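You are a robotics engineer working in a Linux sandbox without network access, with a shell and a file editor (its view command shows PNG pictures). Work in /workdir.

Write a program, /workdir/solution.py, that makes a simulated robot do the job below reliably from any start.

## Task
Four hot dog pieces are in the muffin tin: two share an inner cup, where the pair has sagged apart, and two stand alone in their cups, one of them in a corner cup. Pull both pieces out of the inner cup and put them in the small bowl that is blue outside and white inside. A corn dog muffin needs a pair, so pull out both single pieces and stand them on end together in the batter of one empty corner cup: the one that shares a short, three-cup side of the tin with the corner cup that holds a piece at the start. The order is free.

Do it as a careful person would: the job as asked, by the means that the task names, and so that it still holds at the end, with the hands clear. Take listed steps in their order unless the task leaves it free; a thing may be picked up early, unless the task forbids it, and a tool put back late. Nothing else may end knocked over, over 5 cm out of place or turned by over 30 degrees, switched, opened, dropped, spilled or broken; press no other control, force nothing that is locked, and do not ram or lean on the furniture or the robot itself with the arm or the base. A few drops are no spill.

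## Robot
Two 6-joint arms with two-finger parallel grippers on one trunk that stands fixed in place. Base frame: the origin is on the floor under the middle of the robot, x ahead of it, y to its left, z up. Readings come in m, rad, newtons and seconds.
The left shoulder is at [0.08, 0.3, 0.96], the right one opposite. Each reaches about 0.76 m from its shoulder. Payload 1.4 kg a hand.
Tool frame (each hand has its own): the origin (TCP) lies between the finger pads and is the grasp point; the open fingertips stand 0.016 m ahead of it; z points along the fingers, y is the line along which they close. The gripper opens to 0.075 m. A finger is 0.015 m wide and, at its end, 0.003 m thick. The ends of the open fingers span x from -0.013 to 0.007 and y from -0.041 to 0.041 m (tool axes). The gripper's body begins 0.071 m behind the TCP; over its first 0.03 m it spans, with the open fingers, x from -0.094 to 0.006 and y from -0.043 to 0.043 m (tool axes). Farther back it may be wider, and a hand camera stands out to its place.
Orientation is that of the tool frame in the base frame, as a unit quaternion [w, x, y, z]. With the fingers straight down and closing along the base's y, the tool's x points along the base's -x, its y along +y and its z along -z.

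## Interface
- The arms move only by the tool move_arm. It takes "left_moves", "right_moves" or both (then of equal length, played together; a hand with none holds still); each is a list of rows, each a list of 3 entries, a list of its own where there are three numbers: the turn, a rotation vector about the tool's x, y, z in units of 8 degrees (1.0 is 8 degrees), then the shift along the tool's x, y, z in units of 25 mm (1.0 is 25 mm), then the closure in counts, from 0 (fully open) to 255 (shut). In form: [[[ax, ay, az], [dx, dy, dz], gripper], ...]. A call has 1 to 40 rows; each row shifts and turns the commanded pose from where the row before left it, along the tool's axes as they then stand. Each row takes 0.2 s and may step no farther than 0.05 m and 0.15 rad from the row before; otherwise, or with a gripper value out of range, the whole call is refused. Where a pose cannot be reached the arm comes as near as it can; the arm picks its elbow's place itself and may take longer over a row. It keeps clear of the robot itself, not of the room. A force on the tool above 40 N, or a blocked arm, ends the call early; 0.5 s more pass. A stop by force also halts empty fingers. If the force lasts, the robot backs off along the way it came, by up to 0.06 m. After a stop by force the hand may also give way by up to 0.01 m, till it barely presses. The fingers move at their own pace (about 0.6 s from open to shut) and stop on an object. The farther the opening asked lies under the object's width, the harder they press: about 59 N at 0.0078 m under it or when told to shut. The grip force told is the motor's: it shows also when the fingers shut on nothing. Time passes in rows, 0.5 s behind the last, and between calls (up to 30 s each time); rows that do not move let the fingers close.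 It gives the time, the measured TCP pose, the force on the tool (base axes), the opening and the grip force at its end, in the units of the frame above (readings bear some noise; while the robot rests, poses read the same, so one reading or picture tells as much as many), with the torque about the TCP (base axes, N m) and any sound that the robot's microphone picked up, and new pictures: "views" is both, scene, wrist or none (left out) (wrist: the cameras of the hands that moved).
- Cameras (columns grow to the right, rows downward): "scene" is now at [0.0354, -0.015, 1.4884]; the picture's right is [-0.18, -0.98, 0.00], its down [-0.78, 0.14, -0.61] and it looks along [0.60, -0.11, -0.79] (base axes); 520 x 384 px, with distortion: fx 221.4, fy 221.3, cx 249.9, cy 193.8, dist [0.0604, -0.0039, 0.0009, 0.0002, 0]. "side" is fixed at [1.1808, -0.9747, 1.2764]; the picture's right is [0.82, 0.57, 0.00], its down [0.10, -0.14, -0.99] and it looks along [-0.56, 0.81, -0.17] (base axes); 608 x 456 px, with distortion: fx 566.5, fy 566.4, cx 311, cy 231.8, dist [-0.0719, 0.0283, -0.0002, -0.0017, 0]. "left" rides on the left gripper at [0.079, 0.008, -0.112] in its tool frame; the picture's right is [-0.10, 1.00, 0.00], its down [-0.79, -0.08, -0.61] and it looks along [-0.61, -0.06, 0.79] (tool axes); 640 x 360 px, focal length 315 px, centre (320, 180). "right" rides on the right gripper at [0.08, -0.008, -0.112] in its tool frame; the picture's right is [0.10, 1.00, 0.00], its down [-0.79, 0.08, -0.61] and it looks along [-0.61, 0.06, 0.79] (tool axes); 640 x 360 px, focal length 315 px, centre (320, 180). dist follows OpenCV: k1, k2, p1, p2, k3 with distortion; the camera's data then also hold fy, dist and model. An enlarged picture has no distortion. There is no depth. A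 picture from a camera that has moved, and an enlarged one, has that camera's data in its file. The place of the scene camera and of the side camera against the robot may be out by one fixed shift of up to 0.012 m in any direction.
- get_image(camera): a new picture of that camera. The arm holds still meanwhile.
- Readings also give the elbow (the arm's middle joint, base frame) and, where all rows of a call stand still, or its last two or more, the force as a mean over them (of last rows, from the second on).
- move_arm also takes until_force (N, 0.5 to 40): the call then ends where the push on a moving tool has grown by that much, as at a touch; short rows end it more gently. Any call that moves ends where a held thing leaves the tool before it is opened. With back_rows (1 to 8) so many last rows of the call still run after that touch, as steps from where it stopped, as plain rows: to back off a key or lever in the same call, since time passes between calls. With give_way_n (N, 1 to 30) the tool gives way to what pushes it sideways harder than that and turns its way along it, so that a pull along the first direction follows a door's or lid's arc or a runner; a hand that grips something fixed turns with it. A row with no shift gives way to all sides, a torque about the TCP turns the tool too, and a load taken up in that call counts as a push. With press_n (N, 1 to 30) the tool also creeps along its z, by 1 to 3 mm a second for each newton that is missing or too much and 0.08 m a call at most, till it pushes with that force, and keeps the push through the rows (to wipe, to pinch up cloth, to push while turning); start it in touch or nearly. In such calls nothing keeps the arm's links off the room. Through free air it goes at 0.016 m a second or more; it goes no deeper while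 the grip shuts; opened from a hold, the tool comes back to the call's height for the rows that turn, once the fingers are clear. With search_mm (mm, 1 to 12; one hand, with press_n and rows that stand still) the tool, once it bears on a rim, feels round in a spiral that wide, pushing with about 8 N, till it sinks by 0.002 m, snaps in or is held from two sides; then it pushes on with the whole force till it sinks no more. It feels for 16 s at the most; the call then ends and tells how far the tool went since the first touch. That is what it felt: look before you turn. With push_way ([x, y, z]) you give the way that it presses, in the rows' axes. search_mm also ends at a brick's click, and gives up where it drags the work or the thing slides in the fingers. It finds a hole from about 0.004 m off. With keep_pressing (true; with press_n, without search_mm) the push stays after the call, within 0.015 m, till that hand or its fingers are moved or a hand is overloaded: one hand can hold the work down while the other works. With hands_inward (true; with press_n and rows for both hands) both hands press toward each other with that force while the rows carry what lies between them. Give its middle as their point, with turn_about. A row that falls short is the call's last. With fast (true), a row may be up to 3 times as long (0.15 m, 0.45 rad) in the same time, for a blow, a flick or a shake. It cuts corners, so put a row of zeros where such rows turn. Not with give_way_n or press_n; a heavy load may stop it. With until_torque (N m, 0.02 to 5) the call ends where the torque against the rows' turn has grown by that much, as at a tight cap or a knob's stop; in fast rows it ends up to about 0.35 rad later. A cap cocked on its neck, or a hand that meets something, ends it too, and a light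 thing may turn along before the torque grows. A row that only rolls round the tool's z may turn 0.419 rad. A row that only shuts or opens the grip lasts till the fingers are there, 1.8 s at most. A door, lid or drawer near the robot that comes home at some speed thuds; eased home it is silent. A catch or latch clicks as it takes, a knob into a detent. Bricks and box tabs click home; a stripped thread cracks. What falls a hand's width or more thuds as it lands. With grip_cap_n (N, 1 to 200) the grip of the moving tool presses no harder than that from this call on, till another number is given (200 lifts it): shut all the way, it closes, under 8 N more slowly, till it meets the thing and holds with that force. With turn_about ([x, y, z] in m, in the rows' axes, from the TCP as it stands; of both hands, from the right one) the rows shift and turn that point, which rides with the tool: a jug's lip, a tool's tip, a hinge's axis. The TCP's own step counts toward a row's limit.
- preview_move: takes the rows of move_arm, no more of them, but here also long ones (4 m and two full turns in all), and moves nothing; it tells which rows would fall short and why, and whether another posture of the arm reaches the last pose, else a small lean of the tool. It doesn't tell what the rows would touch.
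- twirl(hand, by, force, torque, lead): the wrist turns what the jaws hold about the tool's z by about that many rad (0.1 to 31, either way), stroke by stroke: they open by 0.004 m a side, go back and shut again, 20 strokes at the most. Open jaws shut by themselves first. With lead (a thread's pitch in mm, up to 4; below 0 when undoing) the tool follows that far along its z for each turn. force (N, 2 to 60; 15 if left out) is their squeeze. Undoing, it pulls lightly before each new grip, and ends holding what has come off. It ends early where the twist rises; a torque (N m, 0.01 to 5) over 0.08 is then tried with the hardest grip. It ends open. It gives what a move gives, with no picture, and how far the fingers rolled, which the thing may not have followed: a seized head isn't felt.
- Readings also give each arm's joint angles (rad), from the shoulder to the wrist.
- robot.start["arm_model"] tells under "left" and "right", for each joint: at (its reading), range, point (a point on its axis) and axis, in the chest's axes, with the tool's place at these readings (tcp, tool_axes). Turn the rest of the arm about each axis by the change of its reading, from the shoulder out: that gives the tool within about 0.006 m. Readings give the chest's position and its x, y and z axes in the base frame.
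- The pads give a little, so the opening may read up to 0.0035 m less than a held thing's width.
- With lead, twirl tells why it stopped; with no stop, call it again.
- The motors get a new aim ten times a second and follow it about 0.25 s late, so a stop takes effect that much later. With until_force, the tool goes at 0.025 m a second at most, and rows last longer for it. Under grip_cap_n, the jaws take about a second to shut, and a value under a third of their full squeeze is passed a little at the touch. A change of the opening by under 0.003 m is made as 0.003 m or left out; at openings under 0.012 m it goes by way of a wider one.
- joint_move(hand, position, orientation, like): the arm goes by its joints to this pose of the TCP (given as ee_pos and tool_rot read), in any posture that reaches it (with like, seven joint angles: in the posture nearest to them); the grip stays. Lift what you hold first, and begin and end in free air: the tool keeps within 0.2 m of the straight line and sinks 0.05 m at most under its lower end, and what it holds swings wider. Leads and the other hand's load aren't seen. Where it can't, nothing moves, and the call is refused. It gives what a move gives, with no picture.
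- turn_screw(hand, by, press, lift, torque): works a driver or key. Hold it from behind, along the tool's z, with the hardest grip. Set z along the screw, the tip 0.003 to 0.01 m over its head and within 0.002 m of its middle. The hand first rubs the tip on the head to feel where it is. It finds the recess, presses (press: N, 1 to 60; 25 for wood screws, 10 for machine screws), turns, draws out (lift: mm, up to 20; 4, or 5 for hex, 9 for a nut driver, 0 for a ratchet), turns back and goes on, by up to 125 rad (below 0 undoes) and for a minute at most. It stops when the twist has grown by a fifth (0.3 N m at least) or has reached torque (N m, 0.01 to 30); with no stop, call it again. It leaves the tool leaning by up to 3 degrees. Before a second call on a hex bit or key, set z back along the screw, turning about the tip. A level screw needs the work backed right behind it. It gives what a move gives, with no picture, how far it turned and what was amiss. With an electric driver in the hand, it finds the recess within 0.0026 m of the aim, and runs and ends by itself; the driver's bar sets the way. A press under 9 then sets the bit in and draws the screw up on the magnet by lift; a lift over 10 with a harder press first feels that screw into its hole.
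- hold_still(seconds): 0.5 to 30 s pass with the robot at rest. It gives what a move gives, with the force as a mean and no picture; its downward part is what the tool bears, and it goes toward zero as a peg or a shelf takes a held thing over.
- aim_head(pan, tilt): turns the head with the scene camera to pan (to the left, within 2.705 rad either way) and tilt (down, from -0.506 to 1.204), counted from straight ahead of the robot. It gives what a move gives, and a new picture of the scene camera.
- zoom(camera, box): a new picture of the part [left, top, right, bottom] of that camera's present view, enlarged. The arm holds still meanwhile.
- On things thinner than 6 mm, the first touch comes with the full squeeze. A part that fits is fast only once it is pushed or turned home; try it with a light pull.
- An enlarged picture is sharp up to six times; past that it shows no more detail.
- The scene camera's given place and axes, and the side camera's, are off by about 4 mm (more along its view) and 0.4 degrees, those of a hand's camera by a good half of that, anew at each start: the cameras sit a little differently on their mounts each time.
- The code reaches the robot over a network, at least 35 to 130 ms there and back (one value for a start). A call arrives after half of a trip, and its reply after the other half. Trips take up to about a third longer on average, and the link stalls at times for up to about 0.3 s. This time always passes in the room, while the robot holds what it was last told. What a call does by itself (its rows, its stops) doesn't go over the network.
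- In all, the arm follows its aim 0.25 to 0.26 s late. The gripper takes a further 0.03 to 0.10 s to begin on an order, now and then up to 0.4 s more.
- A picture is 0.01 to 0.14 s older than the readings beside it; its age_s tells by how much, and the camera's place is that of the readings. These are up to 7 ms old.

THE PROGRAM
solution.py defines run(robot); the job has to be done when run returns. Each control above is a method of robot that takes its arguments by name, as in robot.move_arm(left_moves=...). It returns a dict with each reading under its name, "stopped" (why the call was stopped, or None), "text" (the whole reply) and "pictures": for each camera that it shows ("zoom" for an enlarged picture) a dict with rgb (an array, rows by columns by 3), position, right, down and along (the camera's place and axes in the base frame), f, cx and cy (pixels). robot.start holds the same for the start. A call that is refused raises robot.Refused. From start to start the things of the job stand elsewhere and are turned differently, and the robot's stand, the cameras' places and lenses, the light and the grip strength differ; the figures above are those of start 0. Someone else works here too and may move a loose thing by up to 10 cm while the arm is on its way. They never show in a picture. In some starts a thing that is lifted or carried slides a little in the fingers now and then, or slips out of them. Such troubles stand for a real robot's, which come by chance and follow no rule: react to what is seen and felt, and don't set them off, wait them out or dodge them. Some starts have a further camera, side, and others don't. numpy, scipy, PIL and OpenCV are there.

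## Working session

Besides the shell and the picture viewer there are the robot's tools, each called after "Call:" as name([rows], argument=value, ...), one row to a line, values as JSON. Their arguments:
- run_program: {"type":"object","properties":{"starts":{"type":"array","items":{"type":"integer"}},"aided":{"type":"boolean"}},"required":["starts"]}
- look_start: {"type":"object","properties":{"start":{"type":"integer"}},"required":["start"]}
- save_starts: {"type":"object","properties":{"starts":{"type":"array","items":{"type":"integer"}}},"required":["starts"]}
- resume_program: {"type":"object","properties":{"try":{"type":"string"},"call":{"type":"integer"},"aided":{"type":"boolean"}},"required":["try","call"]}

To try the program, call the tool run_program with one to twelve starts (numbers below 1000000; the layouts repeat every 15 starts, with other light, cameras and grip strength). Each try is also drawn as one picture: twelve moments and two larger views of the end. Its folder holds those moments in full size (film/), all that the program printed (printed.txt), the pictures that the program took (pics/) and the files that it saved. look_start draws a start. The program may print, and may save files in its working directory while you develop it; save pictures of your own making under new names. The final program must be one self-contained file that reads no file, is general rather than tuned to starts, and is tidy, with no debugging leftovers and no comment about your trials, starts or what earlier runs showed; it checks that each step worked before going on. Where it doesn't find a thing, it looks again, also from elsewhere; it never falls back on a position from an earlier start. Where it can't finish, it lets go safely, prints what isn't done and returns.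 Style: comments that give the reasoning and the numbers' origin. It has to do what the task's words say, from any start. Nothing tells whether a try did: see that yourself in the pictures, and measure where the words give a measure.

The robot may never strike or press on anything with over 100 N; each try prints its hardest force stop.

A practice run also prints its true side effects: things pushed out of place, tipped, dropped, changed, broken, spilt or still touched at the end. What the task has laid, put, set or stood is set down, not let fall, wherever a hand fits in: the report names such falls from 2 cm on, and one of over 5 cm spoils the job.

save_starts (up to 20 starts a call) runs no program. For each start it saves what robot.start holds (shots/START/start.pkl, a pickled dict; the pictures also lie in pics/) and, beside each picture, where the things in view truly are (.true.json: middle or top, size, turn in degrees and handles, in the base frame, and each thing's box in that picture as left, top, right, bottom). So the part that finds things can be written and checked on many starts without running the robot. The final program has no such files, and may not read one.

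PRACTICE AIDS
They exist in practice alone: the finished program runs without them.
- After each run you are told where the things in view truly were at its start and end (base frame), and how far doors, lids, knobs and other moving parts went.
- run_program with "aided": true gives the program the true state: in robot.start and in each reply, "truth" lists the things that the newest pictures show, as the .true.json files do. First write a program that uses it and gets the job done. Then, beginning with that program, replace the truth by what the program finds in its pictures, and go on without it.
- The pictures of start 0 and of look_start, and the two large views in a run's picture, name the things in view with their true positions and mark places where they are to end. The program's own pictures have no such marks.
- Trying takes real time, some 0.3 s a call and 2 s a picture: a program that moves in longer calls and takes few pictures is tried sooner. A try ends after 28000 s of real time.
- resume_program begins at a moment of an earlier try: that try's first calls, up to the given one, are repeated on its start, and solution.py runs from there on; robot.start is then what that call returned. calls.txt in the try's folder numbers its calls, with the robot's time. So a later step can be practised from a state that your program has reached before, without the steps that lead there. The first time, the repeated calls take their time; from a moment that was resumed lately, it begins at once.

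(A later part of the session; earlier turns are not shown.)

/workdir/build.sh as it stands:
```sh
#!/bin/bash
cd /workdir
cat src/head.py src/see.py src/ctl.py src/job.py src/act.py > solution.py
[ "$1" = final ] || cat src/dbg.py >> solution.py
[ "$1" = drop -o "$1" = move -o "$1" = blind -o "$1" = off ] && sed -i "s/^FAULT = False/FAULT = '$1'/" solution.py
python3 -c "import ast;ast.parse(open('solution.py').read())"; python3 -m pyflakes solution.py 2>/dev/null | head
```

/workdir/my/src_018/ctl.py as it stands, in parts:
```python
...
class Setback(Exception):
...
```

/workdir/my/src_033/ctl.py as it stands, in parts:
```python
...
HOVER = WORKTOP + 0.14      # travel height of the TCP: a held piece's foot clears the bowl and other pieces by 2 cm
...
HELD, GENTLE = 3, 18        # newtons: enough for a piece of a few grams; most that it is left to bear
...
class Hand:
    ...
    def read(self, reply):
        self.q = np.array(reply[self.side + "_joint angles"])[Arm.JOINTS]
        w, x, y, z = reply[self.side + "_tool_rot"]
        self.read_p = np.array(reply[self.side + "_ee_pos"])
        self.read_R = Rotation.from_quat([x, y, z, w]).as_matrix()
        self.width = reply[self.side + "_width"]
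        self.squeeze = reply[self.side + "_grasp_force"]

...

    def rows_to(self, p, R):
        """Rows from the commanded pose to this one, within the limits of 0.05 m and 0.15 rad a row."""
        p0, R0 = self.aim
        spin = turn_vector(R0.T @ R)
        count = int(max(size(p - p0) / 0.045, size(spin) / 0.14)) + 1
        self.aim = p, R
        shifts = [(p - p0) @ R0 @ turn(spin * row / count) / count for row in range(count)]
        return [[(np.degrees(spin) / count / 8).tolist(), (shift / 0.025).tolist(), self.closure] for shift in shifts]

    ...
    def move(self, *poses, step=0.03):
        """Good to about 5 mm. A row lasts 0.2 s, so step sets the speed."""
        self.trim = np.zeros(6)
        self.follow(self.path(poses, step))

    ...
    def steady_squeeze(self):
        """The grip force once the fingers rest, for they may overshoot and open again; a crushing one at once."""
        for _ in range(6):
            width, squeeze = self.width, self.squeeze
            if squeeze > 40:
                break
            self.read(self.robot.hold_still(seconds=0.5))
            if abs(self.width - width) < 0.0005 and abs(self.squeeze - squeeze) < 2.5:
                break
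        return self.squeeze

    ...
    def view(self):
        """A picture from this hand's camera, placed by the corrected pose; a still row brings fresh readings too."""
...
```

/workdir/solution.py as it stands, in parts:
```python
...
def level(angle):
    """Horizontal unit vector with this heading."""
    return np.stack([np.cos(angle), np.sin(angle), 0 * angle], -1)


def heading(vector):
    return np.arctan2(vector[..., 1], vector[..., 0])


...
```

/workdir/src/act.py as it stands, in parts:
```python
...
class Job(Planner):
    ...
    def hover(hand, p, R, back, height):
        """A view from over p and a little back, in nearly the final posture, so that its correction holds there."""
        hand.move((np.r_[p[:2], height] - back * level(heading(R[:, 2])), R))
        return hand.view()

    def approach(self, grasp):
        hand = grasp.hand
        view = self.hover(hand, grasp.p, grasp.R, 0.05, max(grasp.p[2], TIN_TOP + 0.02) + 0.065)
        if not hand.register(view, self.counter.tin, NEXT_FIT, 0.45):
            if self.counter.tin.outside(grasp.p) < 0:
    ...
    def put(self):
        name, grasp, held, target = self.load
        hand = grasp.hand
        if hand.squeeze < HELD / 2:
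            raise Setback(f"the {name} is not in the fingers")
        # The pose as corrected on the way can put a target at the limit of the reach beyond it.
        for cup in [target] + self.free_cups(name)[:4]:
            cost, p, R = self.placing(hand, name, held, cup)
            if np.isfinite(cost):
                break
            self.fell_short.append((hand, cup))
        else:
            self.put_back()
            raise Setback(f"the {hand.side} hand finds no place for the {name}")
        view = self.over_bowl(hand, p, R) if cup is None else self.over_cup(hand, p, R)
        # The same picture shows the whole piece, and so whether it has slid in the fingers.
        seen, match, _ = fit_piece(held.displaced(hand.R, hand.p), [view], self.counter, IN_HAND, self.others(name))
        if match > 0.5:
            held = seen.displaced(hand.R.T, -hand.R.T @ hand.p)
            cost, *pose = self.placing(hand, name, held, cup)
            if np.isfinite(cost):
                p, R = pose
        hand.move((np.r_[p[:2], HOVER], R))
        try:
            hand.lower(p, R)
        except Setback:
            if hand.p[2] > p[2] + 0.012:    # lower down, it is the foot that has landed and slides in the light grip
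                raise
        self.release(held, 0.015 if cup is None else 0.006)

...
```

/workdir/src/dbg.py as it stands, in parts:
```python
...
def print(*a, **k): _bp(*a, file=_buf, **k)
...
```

Call:
run_program(starts=[176,177,178,179,180,181,182,183,184,185,186,187], aided=true)

```text
start 176: the program ran to its end; ended at 664 s after 358 calls; force stops 0; side effects: none; picture: runs/042_start176/film.png
truly, at the start (base frame, m): hot dog piece middle [0.634, 0.157, 0.943], turned 8.0 degrees; cereal bowl middle [0.599, -0.207, 0.944], turned -166.0 degrees; hot dog piece middle [0.624, 0.121, 0.942], turned 174.0 degrees; hot dog piece middle [0.553, 0.247, 0.941], turned 0.0 degrees; near row first muffin cup top [0.544, 0.061, 0.912], turned 0.0 degrees; hot dog piece middle [0.637, 0.249, 0.945], turned -14.0 degrees; muffin tin middle [0.67, 0.148, 0.925], turned 0.0 degrees
truly, at the end (base frame, m): hot dog piece middle [0.573, -0.192, 0.947], turned 55.0 degrees; cereal bowl middle [0.599, -0.207, 0.944], turned -165.0 degrees; hot dog piece middle [0.593, -0.225, 0.942], turned 145.0 degrees; hot dog piece middle [0.543, 0.062, 0.94], turned -2.0 degrees; near row first muffin cup top [0.544, 0.061, 0.912], turned 0.0 degrees; hot dog piece middle [0.543, 0.05, 0.944], turned -3.0 degrees
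Setback: INJECTED drop at [-39 11 1052]
Setback: INJECTED drop at [-126 -101 999]
END calls 358 t 663.8 cpu 153 C[-127 -86 940] t6 D[-127 -98 944] t2

start 177: the program ran to its end; ended at 425 s after 252 calls; force stops 0; side effects: none; picture: runs/042_start177/film.png
truly, at the start (base frame, m): hot dog piece middle [0.634, -0.088, 0.943], turned 8.0 degrees; cereal bowl middle [0.627, -0.399, 0.944], turned 121.0 degrees; hot dog piece middle [0.624, -0.124, 0.942], turned 174.0 degrees; hot dog piece middle [0.553, 0.002, 0.941], turned 0.0 degrees; near row first muffin cup top [0.544, -0.184, 0.912], turned 0.0 degrees; hot dog piece middle [0.637, 0.004, 0.945], turned -14.0 degrees; muffin tin middle [0.67, -0.097, 0.925], turned 0.0 degrees
truly, at the end (base frame, m): hot dog piece middle [0.629, -0.417, 0.947], turned 18.0 degrees; cereal bowl middle [0.627, -0.399, 0.944], turned 121.0 degrees; hot dog piece middle [0.631, -0.387, 0.942], turned 140.0 degrees; hot dog piece middle [0.542, -0.18, 0.941], turned -1.0 degrees; near row first muffin cup top [0.544, -0.184, 0.912], turned 0.0 degrees; hot dog piece middle [0.542, -0.193, 0.945], turned -1.0 degrees
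Setback: INJECTED drop at [-128 89 1050]
END calls 252 t 424.7 cpu 68 C[-128 -83 941] t8 D[-128 -96 945] t5

start 178: the program ran to its end; ended at 577 s after 348 calls; force stops 0; side effects: none; picture: runs/042_start178/film.png
truly, at the start (base frame, m): hot dog piece middle [0.637, 0.159, 0.943], turned 8.0 degrees; cereal bowl middle [0.538, -0.195, 0.944], turned 176.0 degrees; hot dog piece middle [0.627, 0.123, 0.942], turned 174.0 degrees; hot dog piece middle [0.556, 0.249, 0.941], turned 0.0 degrees; near row first muffin cup top [0.547, 0.063, 0.912], turned 0.0 degrees; hot dog piece middle [0.64, 0.251, 0.945], turned -14.0 degrees; muffin tin middle [0.673, 0.15, 0.925], turned 0.0 degrees
truly, at the end (base frame, m): hot dog piece middle [0.532, -0.19, 0.947], turned 43.0 degrees; cereal bowl middle [0.538, -0.195, 0.944], turned 176.0 degrees; hot dog piece middle [0.548, -0.205, 0.942], turned -138.0 degrees; hot dog piece middle [0.546, 0.065, 0.94], turned -3.0 degrees; near row first muffin cup top [0.547, 0.064, 0.912], turned 0.0 degrees; hot dog piece middle [0.548, 0.053, 0.944], turned -3.0 degrees
Setback: INJECTED drop at [-35 99 1054]
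END calls 348 t 576.7 cpu 113 C[-127 -86 940] t2 D[-125 -98 944] t1

start 179: the program ran to its end; ended at 386 s after 218 calls; force stops 0; side effects: none; picture: runs/042_start179/film.png
truly, at the start (base frame, m): hot dog piece middle [0.586, 0.109, 0.943], turned 8.0 degrees; cereal bowl middle [0.616, -0.196, 0.944], turned -3.0 degrees; hot dog piece middle [0.576, 0.073, 0.942], turned 174.0 degrees; hot dog piece middle [0.505, 0.199, 0.941], turned 0.0 degrees; near row first muffin cup top [0.496, 0.013, 0.912], turned 0.0 degrees; hot dog piece middle [0.589, 0.201, 0.945], turned -14.0 degrees; muffin tin middle [0.622, 0.1, 0.925], turned 0.0 degrees
truly, at the end (base frame, m): hot dog piece middle [0.605, -0.209, 0.947], turned -34.0 degrees; cereal bowl middle [0.616, -0.196, 0.944], turned -3.0 degrees; hot dog piece middle [0.623, -0.184, 0.942], turned 153.0 degrees; hot dog piece middle [0.493, 0.017, 0.943], turned -5.0 degrees; near row first muffin cup top [0.496, 0.013, 0.912], turned 0.0 degrees; hot dog piece middle [0.493, 0.004, 0.944], turned -4.0 degrees
Setback: INJECTED drop at [-44 -13 1056]
Setback: INJECTED drop at [-130 -78 1052]
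END calls 218 t 386.1 cpu 82 C[-129 -83 943] t7 D[-129 -96 944] t4

start 180: the program ran to its end; ended at 1012 s after 572 calls; force stops 0; side effects: none; picture: runs/042_start180/film.png
truly, at the start (base frame, m): hot dog piece middle [0.699, 0.159, 0.943], turned 8.0 degrees; cereal bowl middle [0.604, -0.172, 0.944], turned -117.0 degrees; hot dog piece middle [0.689, 0.123, 0.942], turned 174.0 degrees; hot dog piece middle [0.618, 0.249, 0.941], turned 0.0 degrees; near row first muffin cup top [0.609, 0.063, 0.912], turned 0.0 degrees; hot dog piece middle [0.702, 0.251, 0.945], turned -14.0 degrees; muffin tin middle [0.735, 0.15, 0.925], turned 0.0 degrees
truly, at the end (base frame, m): hot dog piece middle [0.602, -0.165, 0.922], turned -73.0 degrees; cereal bowl middle [0.604, -0.172, 0.944], turned -117.0 degrees; hot dog piece middle [0.601, -0.188, 0.942], turned 151.0 degrees; hot dog piece middle [0.602, 0.056, 0.94], turned -14.0 degrees; near row first muffin cup top [0.609, 0.064, 0.912], turned 0.0 degrees; hot dog piece middle [0.607, 0.07, 0.944], turned -14.0 degrees
Setback: INJECTED drop at [-41 11 1054]
Setback: INJECTED drop at [-129 -71 1045]
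END calls 572 t 1011.9 cpu 246 C[-133 -95 940] t9 D[-128 -81 944] t7

start 181: the program ran to its end; ended at 625 s after 351 calls; force stops 0; side effects: none; picture: runs/042_start181/film.png
truly, at the start (base frame, m): hot dog piece middle [0.562, 0.159, 0.943], turned 8.0 degrees; cereal bowl middle [0.518, -0.202, 0.944], turned -136.0 degrees; hot dog piece middle [0.552, 0.123, 0.942], turned 174.0 degrees; hot dog piece middle [0.481, 0.249, 0.941], turned 0.0 degrees; near row first muffin cup top [0.472, 0.063, 0.912], turned 0.0 degrees; hot dog piece middle [0.565, 0.251, 0.945], turned -14.0 degrees; muffin tin middle [0.598, 0.15, 0.925], turned 0.0 degrees
truly, at the end (base frame, m): hot dog piece middle [0.532, -0.195, 0.947], turned -24.0 degrees; cereal bowl middle [0.518, -0.202, 0.944], turned -136.0 degrees; hot dog piece middle [0.53, -0.215, 0.942], turned -158.0 degrees; hot dog piece middle [0.468, 0.069, 0.94], turned 0.0 degrees; near row first muffin cup top [0.472, 0.063, 0.912], turned 0.0 degrees; hot dog piece middle [0.468, 0.057, 0.944], turned -1.0 degrees; muffin tin middle [0.598, 0.15, 0.925], turned 0.0 degrees
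Setback: INJECTED drop at [-121 95 1011]
Setback: INJECTED drop at [-37 102 1035]
END calls 351 t 625.1 cpu 122 C[-130 -81 940] t2 D[-130 -93 944] t6

start 182: the program ran to its end; ended at 833 s after 495 calls; force stops 0; side effects: none; picture: runs/042_start182/film.png
truly, at the start (base frame, m): hot dog piece middle [0.684, 0.142, 0.943], turned 8.0 degrees; cereal bowl middle [0.624, -0.147, 0.944], turned -143.0 degrees; hot dog piece middle [0.674, 0.106, 0.942], turned 174.0 degrees; hot dog piece middle [0.603, 0.232, 0.941], turned 0.0 degrees; near row first muffin cup top [0.594, 0.046, 0.912], turned 0.0 degrees; hot dog piece middle [0.687, 0.234, 0.945], turned -14.0 degrees; muffin tin middle [0.72, 0.133, 0.925], turned 0.0 degrees
truly, at the end (base frame, m): hot dog piece middle [0.618, -0.16, 0.947], turned -29.0 degrees; cereal bowl middle [0.624, -0.147, 0.944], turned -143.0 degrees; hot dog piece middle [0.626, -0.132, 0.942], turned 180.0 degrees; hot dog piece middle [0.597, 0.054, 0.941], turned 4.0 degrees; near row first muffin cup top [0.594, 0.046, 0.912], turned 0.0 degrees; hot dog piece middle [0.585, 0.063, 0.949], turned 1.0 degrees
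Setback: the tin is not where it was
Setback: the fingers met nothing
Setback: the fingers met nothing
Setback: the tin is not where it was
Setback: the fingers met nothing
Setback: INJECTED drop at [-130 -77 1051]
END calls 495 t 832.6 cpu 179 C[-123 -79 941] t12 D[-135 -70 949] t6

start 183: the program ran to its end; ended at 516 s after 291 calls; force stops 0; side effects: none; picture: runs/042_start183/film.png
truly, at the start (base frame, m): hot dog piece middle [0.588, 0.059, 0.943], turned 8.0 degrees; cereal bowl middle [0.464, -0.208, 0.944], turned -2.0 degrees; hot dog piece middle [0.578, 0.023, 0.942], turned 174.0 degrees; hot dog piece middle [0.507, 0.149, 0.941], turned 0.0 degrees; near row first muffin cup top [0.498, -0.037, 0.912], turned 0.0 degrees; hot dog piece middle [0.591, 0.151, 0.945], turned -14.0 degrees; muffin tin middle [0.624, 0.05, 0.925], turned 0.0 degrees
truly, at the end (base frame, m): hot dog piece middle [0.47, -0.276, 0.947], turned -9.0 degrees; cereal bowl middle [0.47, -0.256, 0.944], turned 26.0 degrees; hot dog piece middle [0.458, -0.256, 0.923], turned 134.0 degrees; hot dog piece middle [0.492, -0.037, 0.94], turned -9.0 degrees; near row first muffin cup top [0.499, -0.038, 0.912], turned 0.0 degrees; hot dog piece middle [0.493, -0.051, 0.944], turned -7.0 degrees; side plate middle [0.725, 0.5, 0.92], turned -180.0 degrees
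   !! bowl moved at call 112 [0.3219, 0.4106, 1.0681] [0.4159, -0.2246, 1.0379]
Setback: the bowl is not where it was
Setback: INJECTED drop at [-136 -78 1047]
Setback: INJECTED drop at [-36 101 1024]
END calls 291 t 516.3 cpu 104 C[-133 -86 940] t4 D[-132 -100 944] t2

start 184: the program ran to its end; ended at 451 s after 254 calls; force stops 0; side effects: none; picture: runs/042_start184/film.png
truly, at the start (base frame, m): hot dog piece middle [0.583, 0.059, 0.943], turned 8.0 degrees; cereal bowl middle [0.556, -0.256, 0.944], turned 30.0 degrees; hot dog piece middle [0.573, 0.023, 0.942], turned 174.0 degrees; hot dog piece middle [0.502, 0.149, 0.941], turned 0.0 degrees; near row first muffin cup top [0.493, -0.037, 0.912], turned 0.0 degrees; hot dog piece middle [0.586, 0.151, 0.945], turned -14.0 degrees; muffin tin middle [0.619, 0.05, 0.925], turned 0.0 degrees
truly, at the end (base frame, m): hot dog piece middle [0.562, -0.278, 0.947], turned 11.0 degrees; cereal bowl middle [0.556, -0.256, 0.944], turned 30.0 degrees; hot dog piece middle [0.563, -0.254, 0.923], turned -68.0 degrees; hot dog piece middle [0.492, -0.033, 0.941], turned -8.0 degrees; near row first muffin cup top [0.493, -0.037, 0.912], turned 0.0 degrees; hot dog piece middle [0.493, -0.048, 0.944], turned -1.0 degrees
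Setback: INJECTED drop at [-96 -304 1048]
Setback: INJECTED drop at [-98 -11 1042]
END calls 254 t 451.2 cpu 109 C[-127 -84 941] t8 D[-126 -99 944] t15

start 185: the program ran to its end; ended at 500 s after 303 calls; force stops 0; side effects: none; picture: runs/042_start185/film.png
truly, at the start (base frame, m): hot dog piece middle [0.634, 0.102, 0.943], turned 8.0 degrees; cereal bowl middle [0.594, -0.211, 0.944], turned -52.0 degrees; hot dog piece middle [0.624, 0.066, 0.942], turned 174.0 degrees; hot dog piece middle [0.553, 0.192, 0.941], turned 0.0 degrees; near row first muffin cup top [0.544, 0.006, 0.912], turned 0.0 degrees; hot dog piece middle [0.637, 0.194, 0.945], turned -14.0 degrees; muffin tin middle [0.67, 0.093, 0.925], turned 0.0 degrees
truly, at the end (base frame, m): hot dog piece middle [0.592, -0.197, 0.947], turned 7.0 degrees; cereal bowl middle [0.594, -0.211, 0.944], turned -52.0 degrees; hot dog piece middle [0.586, -0.223, 0.922], turned 66.0 degrees; hot dog piece middle [0.539, 0.014, 0.941], turned 0.0 degrees; near row first muffin cup top [0.545, 0.008, 0.912], turned 0.0 degrees; hot dog piece middle [0.536, 0.0, 0.945], turned -12.0 degrees
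Setback: INJECTED drop at [-48 -16 988]
Setback: INJECTED drop at [-122 99 1013]
END calls 303 t 500.3 cpu 92 C[-132 -81 941] t6 D[-135 -95 945] t6

start 186: the program ran to its end; ended at 714 s after 443 calls; force stops 0; side effects: none; picture: runs/042_start186/film.png
truly, at the start (base frame, m): hot dog piece middle [0.589, 0.109, 0.943], turned 8.0 degrees; cereal bowl middle [0.655, -0.218, 0.944], turned 15.0 degrees; hot dog piece middle [0.579, 0.073, 0.942], turned 174.0 degrees; hot dog piece middle [0.508, 0.199, 0.941], turned 0.0 degrees; near row first muffin cup top [0.499, 0.013, 0.912], turned 0.0 degrees; hot dog piece middle [0.592, 0.201, 0.945], turned -14.0 degrees; muffin tin middle [0.625, 0.1, 0.925], turned 0.0 degrees
truly, at the end (base frame, m): hot dog piece middle [0.66, -0.218, 0.921], turned 2.0 degrees; cereal bowl middle [0.655, -0.218, 0.944], turned 15.0 degrees; hot dog piece middle [0.661, -0.226, 0.929], turned 110.0 degrees; hot dog piece middle [0.501, 0.016, 0.94], turned -3.0 degrees; near row first muffin cup top [0.5, 0.012, 0.912], turned 0.0 degrees; hot dog piece middle [0.5, 0.001, 0.944], turned -3.0 degrees
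Setback: the fingers met nothing
Setback: INJECTED drop at [-128 11 1045]
Setback: INJECTED drop at [-36 100 1035]
END calls 443 t 713.5 cpu 135 C[-125 -84 940] t5 D[-126 -99 944] t6

start 187: the program ran to its end; ended at 721 s after 395 calls; force stops 0; side effects: none; picture: runs/042_start187/film.png
truly, at the start (base frame, m): hot dog piece middle [0.684, 0.198, 0.943], turned 8.0 degrees; cereal bowl middle [0.676, -0.149, 0.944], turned -35.0 degrees; hot dog piece middle [0.674, 0.162, 0.942], turned 174.0 degrees; hot dog piece middle [0.603, 0.288, 0.941], turned 0.0 degrees; near row first muffin cup top [0.594, 0.102, 0.912], turned 0.0 degrees; hot dog piece middle [0.687, 0.29, 0.945], turned -14.0 degrees; muffin tin middle [0.72, 0.189, 0.925], turned 0.0 degrees
truly, at the end (base frame, m): hot dog piece middle [0.669, -0.137, 0.947], turned 27.0 degrees; cereal bowl middle [0.676, -0.149, 0.944], turned -35.0 degrees; hot dog piece middle [0.676, -0.164, 0.942], turned -167.0 degrees; hot dog piece middle [0.595, 0.102, 0.94], turned -5.0 degrees; near row first muffin cup top [0.594, 0.102, 0.912], turned 0.0 degrees; hot dog piece middle [0.595, 0.089, 0.948], turned -1.0 degrees
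Setback: INJECTED drop at [-123 96 1047]
Setback: INJECTED drop at [-39 98 1029]
END calls 395 t 720.5 cpu 168 C[-125 -87 940] t5 D[-125 -100 948] t7
```

```bash
cd /workdir; grep -v '    row' runs/042_start182/log.txt | grep -v '^      >' | grep -B7 'tin is not where' | cut -c1-140; echo ----; grep -v '    row' runs/042_start182/log.txt | tail -22 | cut -c1-140; python3 - <<'E'
import glob,re,numpy as np
for f in sorted(glob.glob('runs/042*/log.txt')):
    L=open(f).read().split('\n'); mode=None; out=[]
    for i,l in enumerate(L):
        if l.startswith(('PICK','PUT','PRESS')): mode=l.split()[0]
        m=re.match(r'\s+reg \w Tin (\w+) q([\d.]+)',l)
        if m and mode=='PUT':
            for k in L[i+1:i+25]:
                a=re.match(r'\s+at#\d+ \[(-?\d+) .*\] (-?\d+)/(\d+)',k)
                if a:
                    if int(a[3])>55: out.append((int(a[3]),m[2]))
                    break
    print(f[5:-8],out,[l for l in L if l.startswith(('Done','Not done'))])
E
python3 endview.py 'runs/042_*'
```

```text
     jaws #193 7.8 -> 8.4 F 4.4
   grip w 8.4 F 4.6
PUT #196 w 8.4 F 4.9
    low Tin call 198 q0.30 d[-10 -5 -1] r[-1.6 -1.8 -0.3]
    low Tin call 198 q0.30 d[-10 -4 -1] r[-1.6 -1.8 -0.3]
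    low Tin call 198 q0.30 d[-10 -5 -1] r[-1.5 -1.7 -0.2]
   reg l Tin False q0.30 d[-10 -5 -1] r[-1.5 -1.7 -0.2] shift [-4 0 -10]
Setback: the tin is not where it was
--
Setback: the fingers met nothing
 survey 9 #358 t=591 found 2
  bowl [618 -152] red 653 in 2
      C mid[-114 -91 941] lean 45>-0 f87 L55 e3 dt7
      D mid[-29 100 942] lean 13>148 f77 L64 e6 dt3
PICK #358 left C -> 0 [-118 -90 961] -70/48 open 75 across ft10
   reg l Tin False q0.74 d[6 -2 21] r[-0.1 -3.2 -0.4] shift [-3 -1 -8]
Setback: the tin is not where it was
----
      C mid[-124 -78 941] lean 14>-165 f92 L55 e2 dt2
      D mid[-28 100 942] lean 14>147 f77 L64 e6 dt4
PICK #464 left D -> 0 [-34 106 964] -36/58 open 42  ft10
   reg l Tin True q0.67 d[-6 5 6] r[ 2.7 -1.7  0.3] shift [0 -5 -13]
   fit close 0.93 moved [-3 -1 1] mid[-31 99 944] lean 14>143 f76 L64
   at#473 [-37 104 964] -36/58 err [-1 -0 -2] q4 1.09
     jaws #475 8.1 -> 11.7 F 0.0
   grip w 8.7 F 5.3
      > D [-34 101 976] y -36.0 t 13 [0.943, 1.009]
      > D [-37 101 1028] y -36.0 t 12 [0.995, 1.061]
PUT #479 w 8.7 F 5.7
      > D [-136 -68 1025] y -2.0 t 5 [0.993, 1.057]
      > D [-135 -70 949] y 3.0 t 6 [0.916, 0.981]
     jaws #482 8.2 -> 9.3 F 0.0
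Setback: INJECTED drop at [-130 -77 1051]
 survey 13 #495 t=833 found 2
  bowl [618 -152] red 652 in 2
      C mid[-121 -79 941] lean 18>177 f69 L55 e2 dt6
      D mid[-139 -74 948] lean 5>-30 f3 L64 e6 dt-1
   gap -2.7
Done.
END calls 495 t 832.6 cpu 179 C[-123 -79 941] t12 D[-135 -70 949] t6
042_start176 [(65, '0.60')] ['Done.']
042_start177 [] ['Done.']
042_start178 [] ['Done.']
042_start179 [] ['Done.']
042_start180 [(60, '0.59'), (65, '0.59'), (61, '0.60')] ['Done.']
042_start181 [] ['Done.']
042_start182 [(60, '0.56'), (58, '0.57')] ['Done.']
042_start183 [] ['Done.']
042_start184 [] ['Done.']
042_start185 [] ['Done.']
042_start186 [] ['Done.']
042_start187 [] ['Done.']
```

View /workdir/my/o.png

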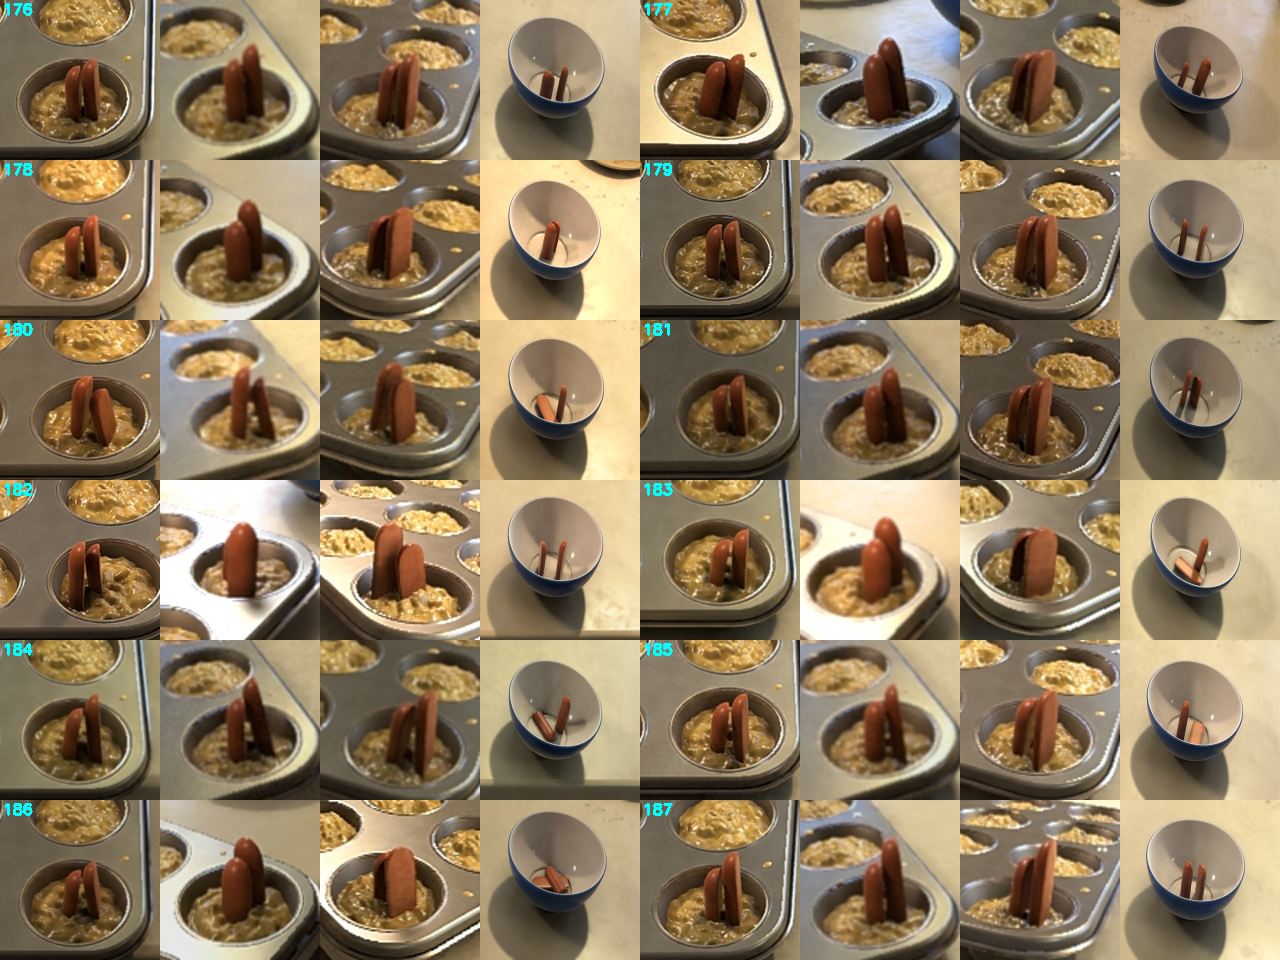

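```bash
cd /workdir && grep -v '    row' runs/042_start182/log.txt | grep -A22 -B22 'PUT #196' | cut -c1-130; ls runs/042_start182/pics | grep png | tr '\n' ' ' | cut -c1-1100
```

```text
      > B [-95 -266 954] y -179.0 t 1 [0.929, 0.978]
      > B [-95 -265 951] y -180.0 t 1 [0.927, 0.976]
   at#164 [-106 -268 968] -0/60 err [0 -1 1] q4 1.46
      > B [-94 -262 943] y 180.0 t 7 [0.918, 0.968]
      > B [-94 -265 942] y 180.0 t 0 [0.918, 0.967]
 survey 5 #177 t=301 found 2
  bowl [618 -152] red 650 in 2
      C mid[-114 98 939] lean 9>140 f91 L55 e4 dt4
      D mid[-30 99 943] lean 13>139 f79 L64 e4 dt3
PICK #177 left C -> 0 [-121 95 961] 0/45 open 42  ft10
   reg l Tin True q0.69 d[-0 -4 3] r[-4.2 -0.  -0.3] shift [-4 0 -10]
   fit close 0.90 moved [1 2 -0] mid[-113 99 939] lean 9>144 f90 L55
   at#185 [-120 97 961] 0/45 err [0 -1 1] q4 1.44
      > C [-117 94 940] y -1.0 t 10 [0.912, 0.968]
      > C [-117 92 940] y 1.0 t 2 [0.913, 0.968]
   !! call 187 stopped in row 1 (left hand): the held thing left the tool; the comman
     jaws #187 8.1 -> 7.5 F 27.4
     jaws #190 8.4 -> 8.7 F 0.7
     jaws #193 7.8 -> 8.4 F 4.4
   grip w 8.4 F 4.6
      > C [-117 92 967] y 1.0 t 2 [0.939, 0.995]
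      > C [-117 93 1025] y 1.0 t 2 [0.998, 1.053]
PUT #196 w 8.4 F 4.9
      > C [-141 -71 1000] y -11.0 t 4 [0.972, 1.028]
      > C [-142 -70 1009] y -11.0 t 3 [0.982, 1.037]
    low Tin call 198 q0.30 d[-10 -5 -1] r[-1.6 -1.8 -0.3]
    low Tin call 198 q0.30 d[-10 -4 -1] r[-1.6 -1.8 -0.3]
    low Tin call 198 q0.30 d[-10 -5 -1] r[-1.5 -1.7 -0.2]
   reg l Tin False q0.30 d[-10 -5 -1] r[-1.5 -1.7 -0.2] shift [-4 0 -10]
      > C [-394 285 1076] y 26.0 t 1 [1.049, 1.103]
      > C [-401 281 1056] y 26.0 t 4 [1.028, 1.084]
Setback: the tin is not where it was
      > C [-403 281 1051] y 26.0 t 5 [1.023, 1.079]
PUT #202 w 8.4 F 4.0
      > C [-138 -71 1003] y -11.0 t 3 [0.976, 1.031]
      > C [-137 -71 1010] y -11.0 t 2 [0.983, 1.038]
   reg l Tin True q0.67 d[7 -4 15] r[-1.7 -2.  -0.3] shift [-12 5 -25]
   fit hand 0.81 moved [-0 -0 -2] mid[-137 -71 1007] lean 2>170 f79 L55
      > C [-118 -84 1038] y -11.0 t 6 [1.01, 1.067]
      > C [-121 -81 975] y -10.0 t 3 [0.947, 1.003]
      > C [-116 -84 979] y -10.0 t 1 [0.952, 1.007]
      > C [-121 -82 958] y -11.0 t 3 [0.93, 0.985]
      > C [-119 -82 953] y -11.0 t 2 [0.925, 0.98]
   at#211 [-128 -76 962] -11/38 err [1 -1 0] q4 0.79
 survey 6 #224 t=371 found 2
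000_left.png 000_right.png 000_scene.png 000_side.png 006_left.png 012_right.png 013_scene.png 014_zoom.png 015_scene.png 016_zoom.png 018_left.png 022_right.png 028_left.png 045_left.png 065_zoom.png 066_zoom.png 069_left.png 073_right.png 077_right.png 092_right.png 113_zoom.png 114_zoom.png 116_left.png 120_right.png 124_left.png 144_left.png 158_zoom.png 159_zoom.png 161_left.png 165_right.png 169_right.png 185_right.png 198_zoom.png 199_zoom.png 201_left.png 205_right.png 208_left.png 229_left.png 231_zoom.png 232_zoom.png 235_left.png 249_zoom.png 250_zoom.png 252_left.png 256_right.png 259_left.png 290_zoom.png 291_zoom.png 293_left.png 296_right.png 301_left.png 319_left.png 334_zoom.png 335_zoom.png 337_left.png 341_right.png 345_left.png 391_zoom.png 392_zoom.png 394_left.png 397_right.png 401_left.png 404_zoom.png 405_zoom.png 407_left.png 411_right.png 414_left.png 463_zoom.png 464_zoom.png 466_left.png 469_right.png 472_right.png 487_right.png 501_zoom.png 502_zoom.png 504_left.png 508_right.png 512_left.png 535_zoom.png 536_zoom.png 538_left.png 541_right.png 
```

```bash
cd /workdir && cat > e32.py <<'E'
import glob,re,numpy as np
rows=[]
for f in sorted(glob.glob('runs/0[234]*/log.txt')):
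    if int(f[5:8])<24: continue
    L=[l for l in open(f).read().split('\n') if not l.startswith('    row')]
    name=None
    for i,l in enumerate(L):
        m=re.match(r'PICK #\d+ (\w+) (\w) -> (\w+)',l)
        if m: name=m[2]
        if l.startswith('PUT'):
            reg=None; last=None; fit=None
            for k in L[i+1:i+40]:
                m=re.match(r'\s+reg (\w) Tin True q([\d.]+) d\[(.*?)\] r\[(.*?)\] shift \[(.*?)\]',k)
                if m: reg=m
                m=re.match(r'\s+> %s \[(.*?)\] y \S+ t (\d+) \[([\d.]+), ([\d.]+)\]'%name,k)
                if m: last=m
                if k.startswith(('Setback','PICK','PUT',' survey')): break
                a=re.match(r'\s+at#\d+ \[(.*?)\] (-?\d+)/(\d+) err \[(.*?)\] q4 (\S+)',k)
                if a:
                    if reg and last and int(last[2])<20:
                        P=np.array(a[1].split(),float); T=np.array(last[1].split(),float)
                        rows.append((f[5:-8],name,reg[1],np.array(reg[3].split(),float),np.array(reg[5].split(),float),float(last[3])*1e3-912,T-P,a[2]+'/'+a[3],a[5],a[4]))
                    break
print(len(rows))
dz=np.array([r[3][2] for r in rows]); h=np.array([r[5] for r in rows]); dn=np.array([np.linalg.norm(r[3]) for r in rows])
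print('dz pct',np.percentile(dz,[0,1,5,50,95,99,100])); print('|d| pct',np.percentile(dn,[50,75,90,95,99,100]).round(1)); print('foot pct',np.percentile(h,[0,50,90,95,99,100]))
for r in rows:
    if r[5]>=8 or np.linalg.norm(r[3])>12: print(r[0],int(r[0].split('start')[1])%15,r[1],r[2],'d',r[3],'shift',r[4],'foot %.0f'%r[5],'rel',r[6],r[7],'q4',r[8],'err',r[9])
E
python3 e32.py
```

```text
287
dz pct [-12.    -6.    -4.     0.     3.7   10.14  16.  ]
|d| pct [ 3.6  5.1  6.5  8.8 14.  17.8]
foot pct [-1.  1.  4.  5.  7. 13.]
027_start136 1 D l d [-3.  6. 10.] shift [ 5. -7.  5.] foot 0 rel [  9.  -1. -24.] 3/10 q4 1.04 err -1 0 0
029_start151 1 C l d [ -0. -17.   4.] shift [ 4. 13.  6.] foot 2 rel [  0.  -1. -20.] 3/27 q4 1.12 err -0 -0 1
032_start156 6 C l d [ 4. -5. 11.] shift [ -3.   6. -15.] foot 7 rel [  0.  -7. -13.] -11/25 q4 0.82 err -4 -1 0
032_start157 7 C l d [ -1.   3. -12.] shift [-4.  2. 17.] foot -1 rel [ -2.   1. -20.] -12/38 q4 0.74 err -0 -1 -1
041_start166 1 B l d [ 5.  6. 16.] shift [-7. -4. -4.] foot 11 rel [8. 0. 1.] 1/35 q4 1.38 err 1 -0 -0
041_start166 1 D l d [-1. 12.  6.] shift [-0. -6.  5.] foot 0 rel [ -2.   2. -21.] 8/22 q4 0.84 err -0 0 -0
042_start182 2 C l d [ 7. -4. 15.] shift [-12.   5. -25.] foot 13 rel [ 9. -6. -9.] -11/38 q4 0.79 err 1 -1 0
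```

```bash
cd /workdir && cat > my/probe2.py <<'E'
import numpy as np
from scipy.spatial.transform import Rotation
def run(robot):
    def show(tag, r):
        c = [o for o in r.get('truth') or [] if o['name'] == 'hot dog piece' and abs(max(o['size']) - .055) < .001]
        p = np.array(r['left_ee_pos'])
        print(tag, r['t'], (p * 1e3).round(0), 'piece-read', ((np.array(c[0]['centre']) - p) * 1e3).round(0) if c else None, c[0].get('tilt') if c else '', np.round(r['left_joint angles'], 2))
        return r
    r = show('start', robot.start)
    g = 228
    r = show('still', robot.hold_still(seconds=0.5))
    robot.get_image(camera='left')
    for _ in range(2): r = show('still', robot.hold_still(seconds=0.5))
    w, x, y, z = r['left_tool_rot']; R = Rotation.from_quat([x, y, z, w]).as_matrix()
    for d in ([0, 0, .015], [0, 0, -.015], [.02, 0, 0], [-.02, 0, 0], [0, 0, .03], [0, 0, -.03], [0, 0, -.02]):
        r = show(str(d), robot.move_arm(left_moves=[[[0, 0, 0], (np.array(d) @ R / .025).tolist(), g]]))
        r = show('  still', robot.hold_still(seconds=0.5))
E
python3 -c "print(round(255*(1-.0078/.075)))"; cp my/probe2.py solution.py
```

```text
228
```

Call:
resume_program(try="042_start182", call=203, aided=true)

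```text
start 182: the program ran to its end; ended at 356 s after 18 calls; force stops 0; side effects: dog is still touched; picture: runs/043_start182/film.png
truly, at the start (base frame, m): hot dog piece middle [0.684, 0.142, 0.943], turned 8.0 degrees; cereal bowl middle [0.624, -0.147, 0.944], turned -143.0 degrees; hot dog piece middle [0.674, 0.106, 0.942], turned 174.0 degrees; hot dog piece middle [0.603, 0.232, 0.941], turned 0.0 degrees; near row first muffin cup top [0.594, 0.046, 0.912], turned 0.0 degrees; hot dog piece middle [0.687, 0.234, 0.945], turned -14.0 degrees; muffin tin middle [0.72, 0.133, 0.925], turned 0.0 degrees
truly, at the end (base frame, m): hot dog piece middle [0.618, -0.16, 0.947], turned -29.0 degrees; cereal bowl middle [0.624, -0.147, 0.944], turned -143.0 degrees; hot dog piece middle [0.626, -0.132, 0.942], turned 180.0 degrees; hot dog piece middle [0.578, 0.058, 0.98], turned -11.0 degrees; near row first muffin cup top [0.594, 0.046, 0.912], turned 0.0 degrees; hot dog piece middle [0.687, 0.234, 0.945], turned -14.0 degrees; muffin tin middle [0.72, 0.133, 0.925], turned 0.0 degrees
start 340.0 [ 585.   54. 1062.] piece-read [ -3.   8. -59.] 3 [0.46 0.83 0.   0.49 1.02 1.72 0.24]
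still 341.0 [ 585.   54. 1057.] piece-read [  0.   6. -37.] 1 [0.46 0.84 0.   0.47 1.04 1.72 0.24]
still 342.2 [ 585.   54. 1060.] piece-read [  1.   6. -35.] 1 [0.46 0.84 0.   0.46 1.04 1.72 0.24]
still 343.2 [ 585.   54. 1060.] piece-read [  1.   6. -35.] 1 [0.46 0.84 0.   0.46 1.04 1.72 0.24]
[0, 0, 0.015] 344.0 [ 584.   54. 1064.] piece-read [ -3.   8. -39.] 1 [0.46 0.92 0.   0.28 1.14 1.72 0.24]
  still 345.0 [ 584.   54. 1064.] piece-read [ -3.   8. -39.] 1 [0.46 0.92 0.   0.29 1.14 1.72 0.24]
[0, 0, -0.015] 345.8 [ 583.   55. 1029.] piece-read [  4.   4. -27.] 2 [0.46 0.82 0.   0.6  0.98 1.72 0.24]
  still 346.8 [ 584.   54. 1033.] piece-read [  2.   6. -34.] 2 [0.46 0.82 0.   0.6  0.97 1.72 0.24]
[0.02, 0, 0] 347.7 [ 596.   51. 1048.] piece-read [ -8.   6. -51.] 2 [0.46 0.96 0.   0.3  1.09 1.72 0.24]
  still 348.8 [ 594.   52. 1038.] piece-read [ -6.   5. -39.] 2 [0.46 0.97 0.   0.29 1.12 1.72 0.24]
[-0.02, 0, 0] 349.5 [ 576.   54. 1036.] piece-read [  6.   3. -26.] 1 [0.47 0.76 0.   0.69 0.94 1.72 0.24]
  still 350.6 [ 576.   53. 1034.] piece-read [  3.   5. -34.] 2 [0.47 0.77 0.   0.69 0.94 1.72 0.24]
[0, 0, 0.03] 351.3 [ 576.   54. 1089.] piece-read [ -3.   8. -52.] 1 [0.47 0.85 0.   0.33 1.13 1.72 0.24]
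  still 352.4 [ 574.   55. 1070.] piece-read [ -4.   8. -38.] 1 [0.47 0.89 0.   0.31 1.17 1.72 0.24]
[0, 0, -0.03] 353.1 [ 574.   54. 1027.] piece-read [  9.   1. -21.] 1 [0.47 0.75 0.   0.75 0.9  1.72 0.24]
  still 354.2 [ 576.   53. 1034.] piece-read [  7.   3. -21.] 1 [0.47 0.74 0.   0.74 0.9  1.72 0.24]
[0, 0, -0.02] 354.9 [ 575.   54. 1013.] piece-read [  3.   4. -33.] 2 [0.47 0.7  0.   0.9  0.78 1.72 0.24]
  still 356.0 [ 575.   54. 1013.] piece-read [  3.   4. -33.] 2 [0.47 0.7  0.   0.9  0.78 1.72 0.24]
```

```bash
cd /workdir && python3 - <<'E'
s=open('src/act.py').read()
old='''        """A view from over p and a little back, in nearly the final posture, so that its correction holds there."""
        hand.move((np.r_[p[:2], height] - back * level(heading(R[:, 2])), R))
        return hand.view()
'''
new='''        """A view from over p and a little back, in nearly the final posture, so that its correction holds there.

        The arm settles first: outstretched, it sways by up to 2 cm for a second, and the readings don't show that.
        """
        hand.move((np.r_[p[:2], height] - back * level(heading(R[:, 2])), R))
        hand.rest(1)
        return hand.view()
'''
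assert old in s; s=s.replace(old,new)
old='''            if np.isfinite(cost):
                p, R = pose
        hand.move((np.r_[p[:2], HOVER], R))
'''
new='''            if np.isfinite(cost):
                p, R = pose
        elif hand.squeeze < HELD / 2:
            raise Setback(f"the {name} has slipped out of the fingers")
        hand.move((np.r_[p[:2], HOVER], R))
'''
assert old in s; s=s.replace(old,new)
open('src/act.py','w').write(s)
s=open('src/ctl.py').read()
old='''            self.read(self.robot.hold_still(seconds=0.5))
'''
assert old in s; s=s.replace(old,'            self.rest(0.5)\n')
old='''    def rows_to(self, p, R):
'''
new='''    def rest(self, seconds):
        self.read(self.robot.hold_still(seconds=seconds))

    def rows_to(self, p, R):
'''
assert old in s; s=s.replace(old,new)
open('src/ctl.py','w').write(s)
E
./build.sh final; awk 'length>120' solution.py; grep -n '\.rest\b' solution.py; ./build.sh; grep -n '^FAULT' solution.py
```

```text
671:        self.rest = np.array(model["at"])[self.JOINTS]
684:        for point, axis, K, angle in zip(self.points, self.axes, self.cross, (q - self.rest).T[..., None, None]):
846:            self.rest(0.5)
1400:        hand.rest(1)
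1640:FAULT = False
```

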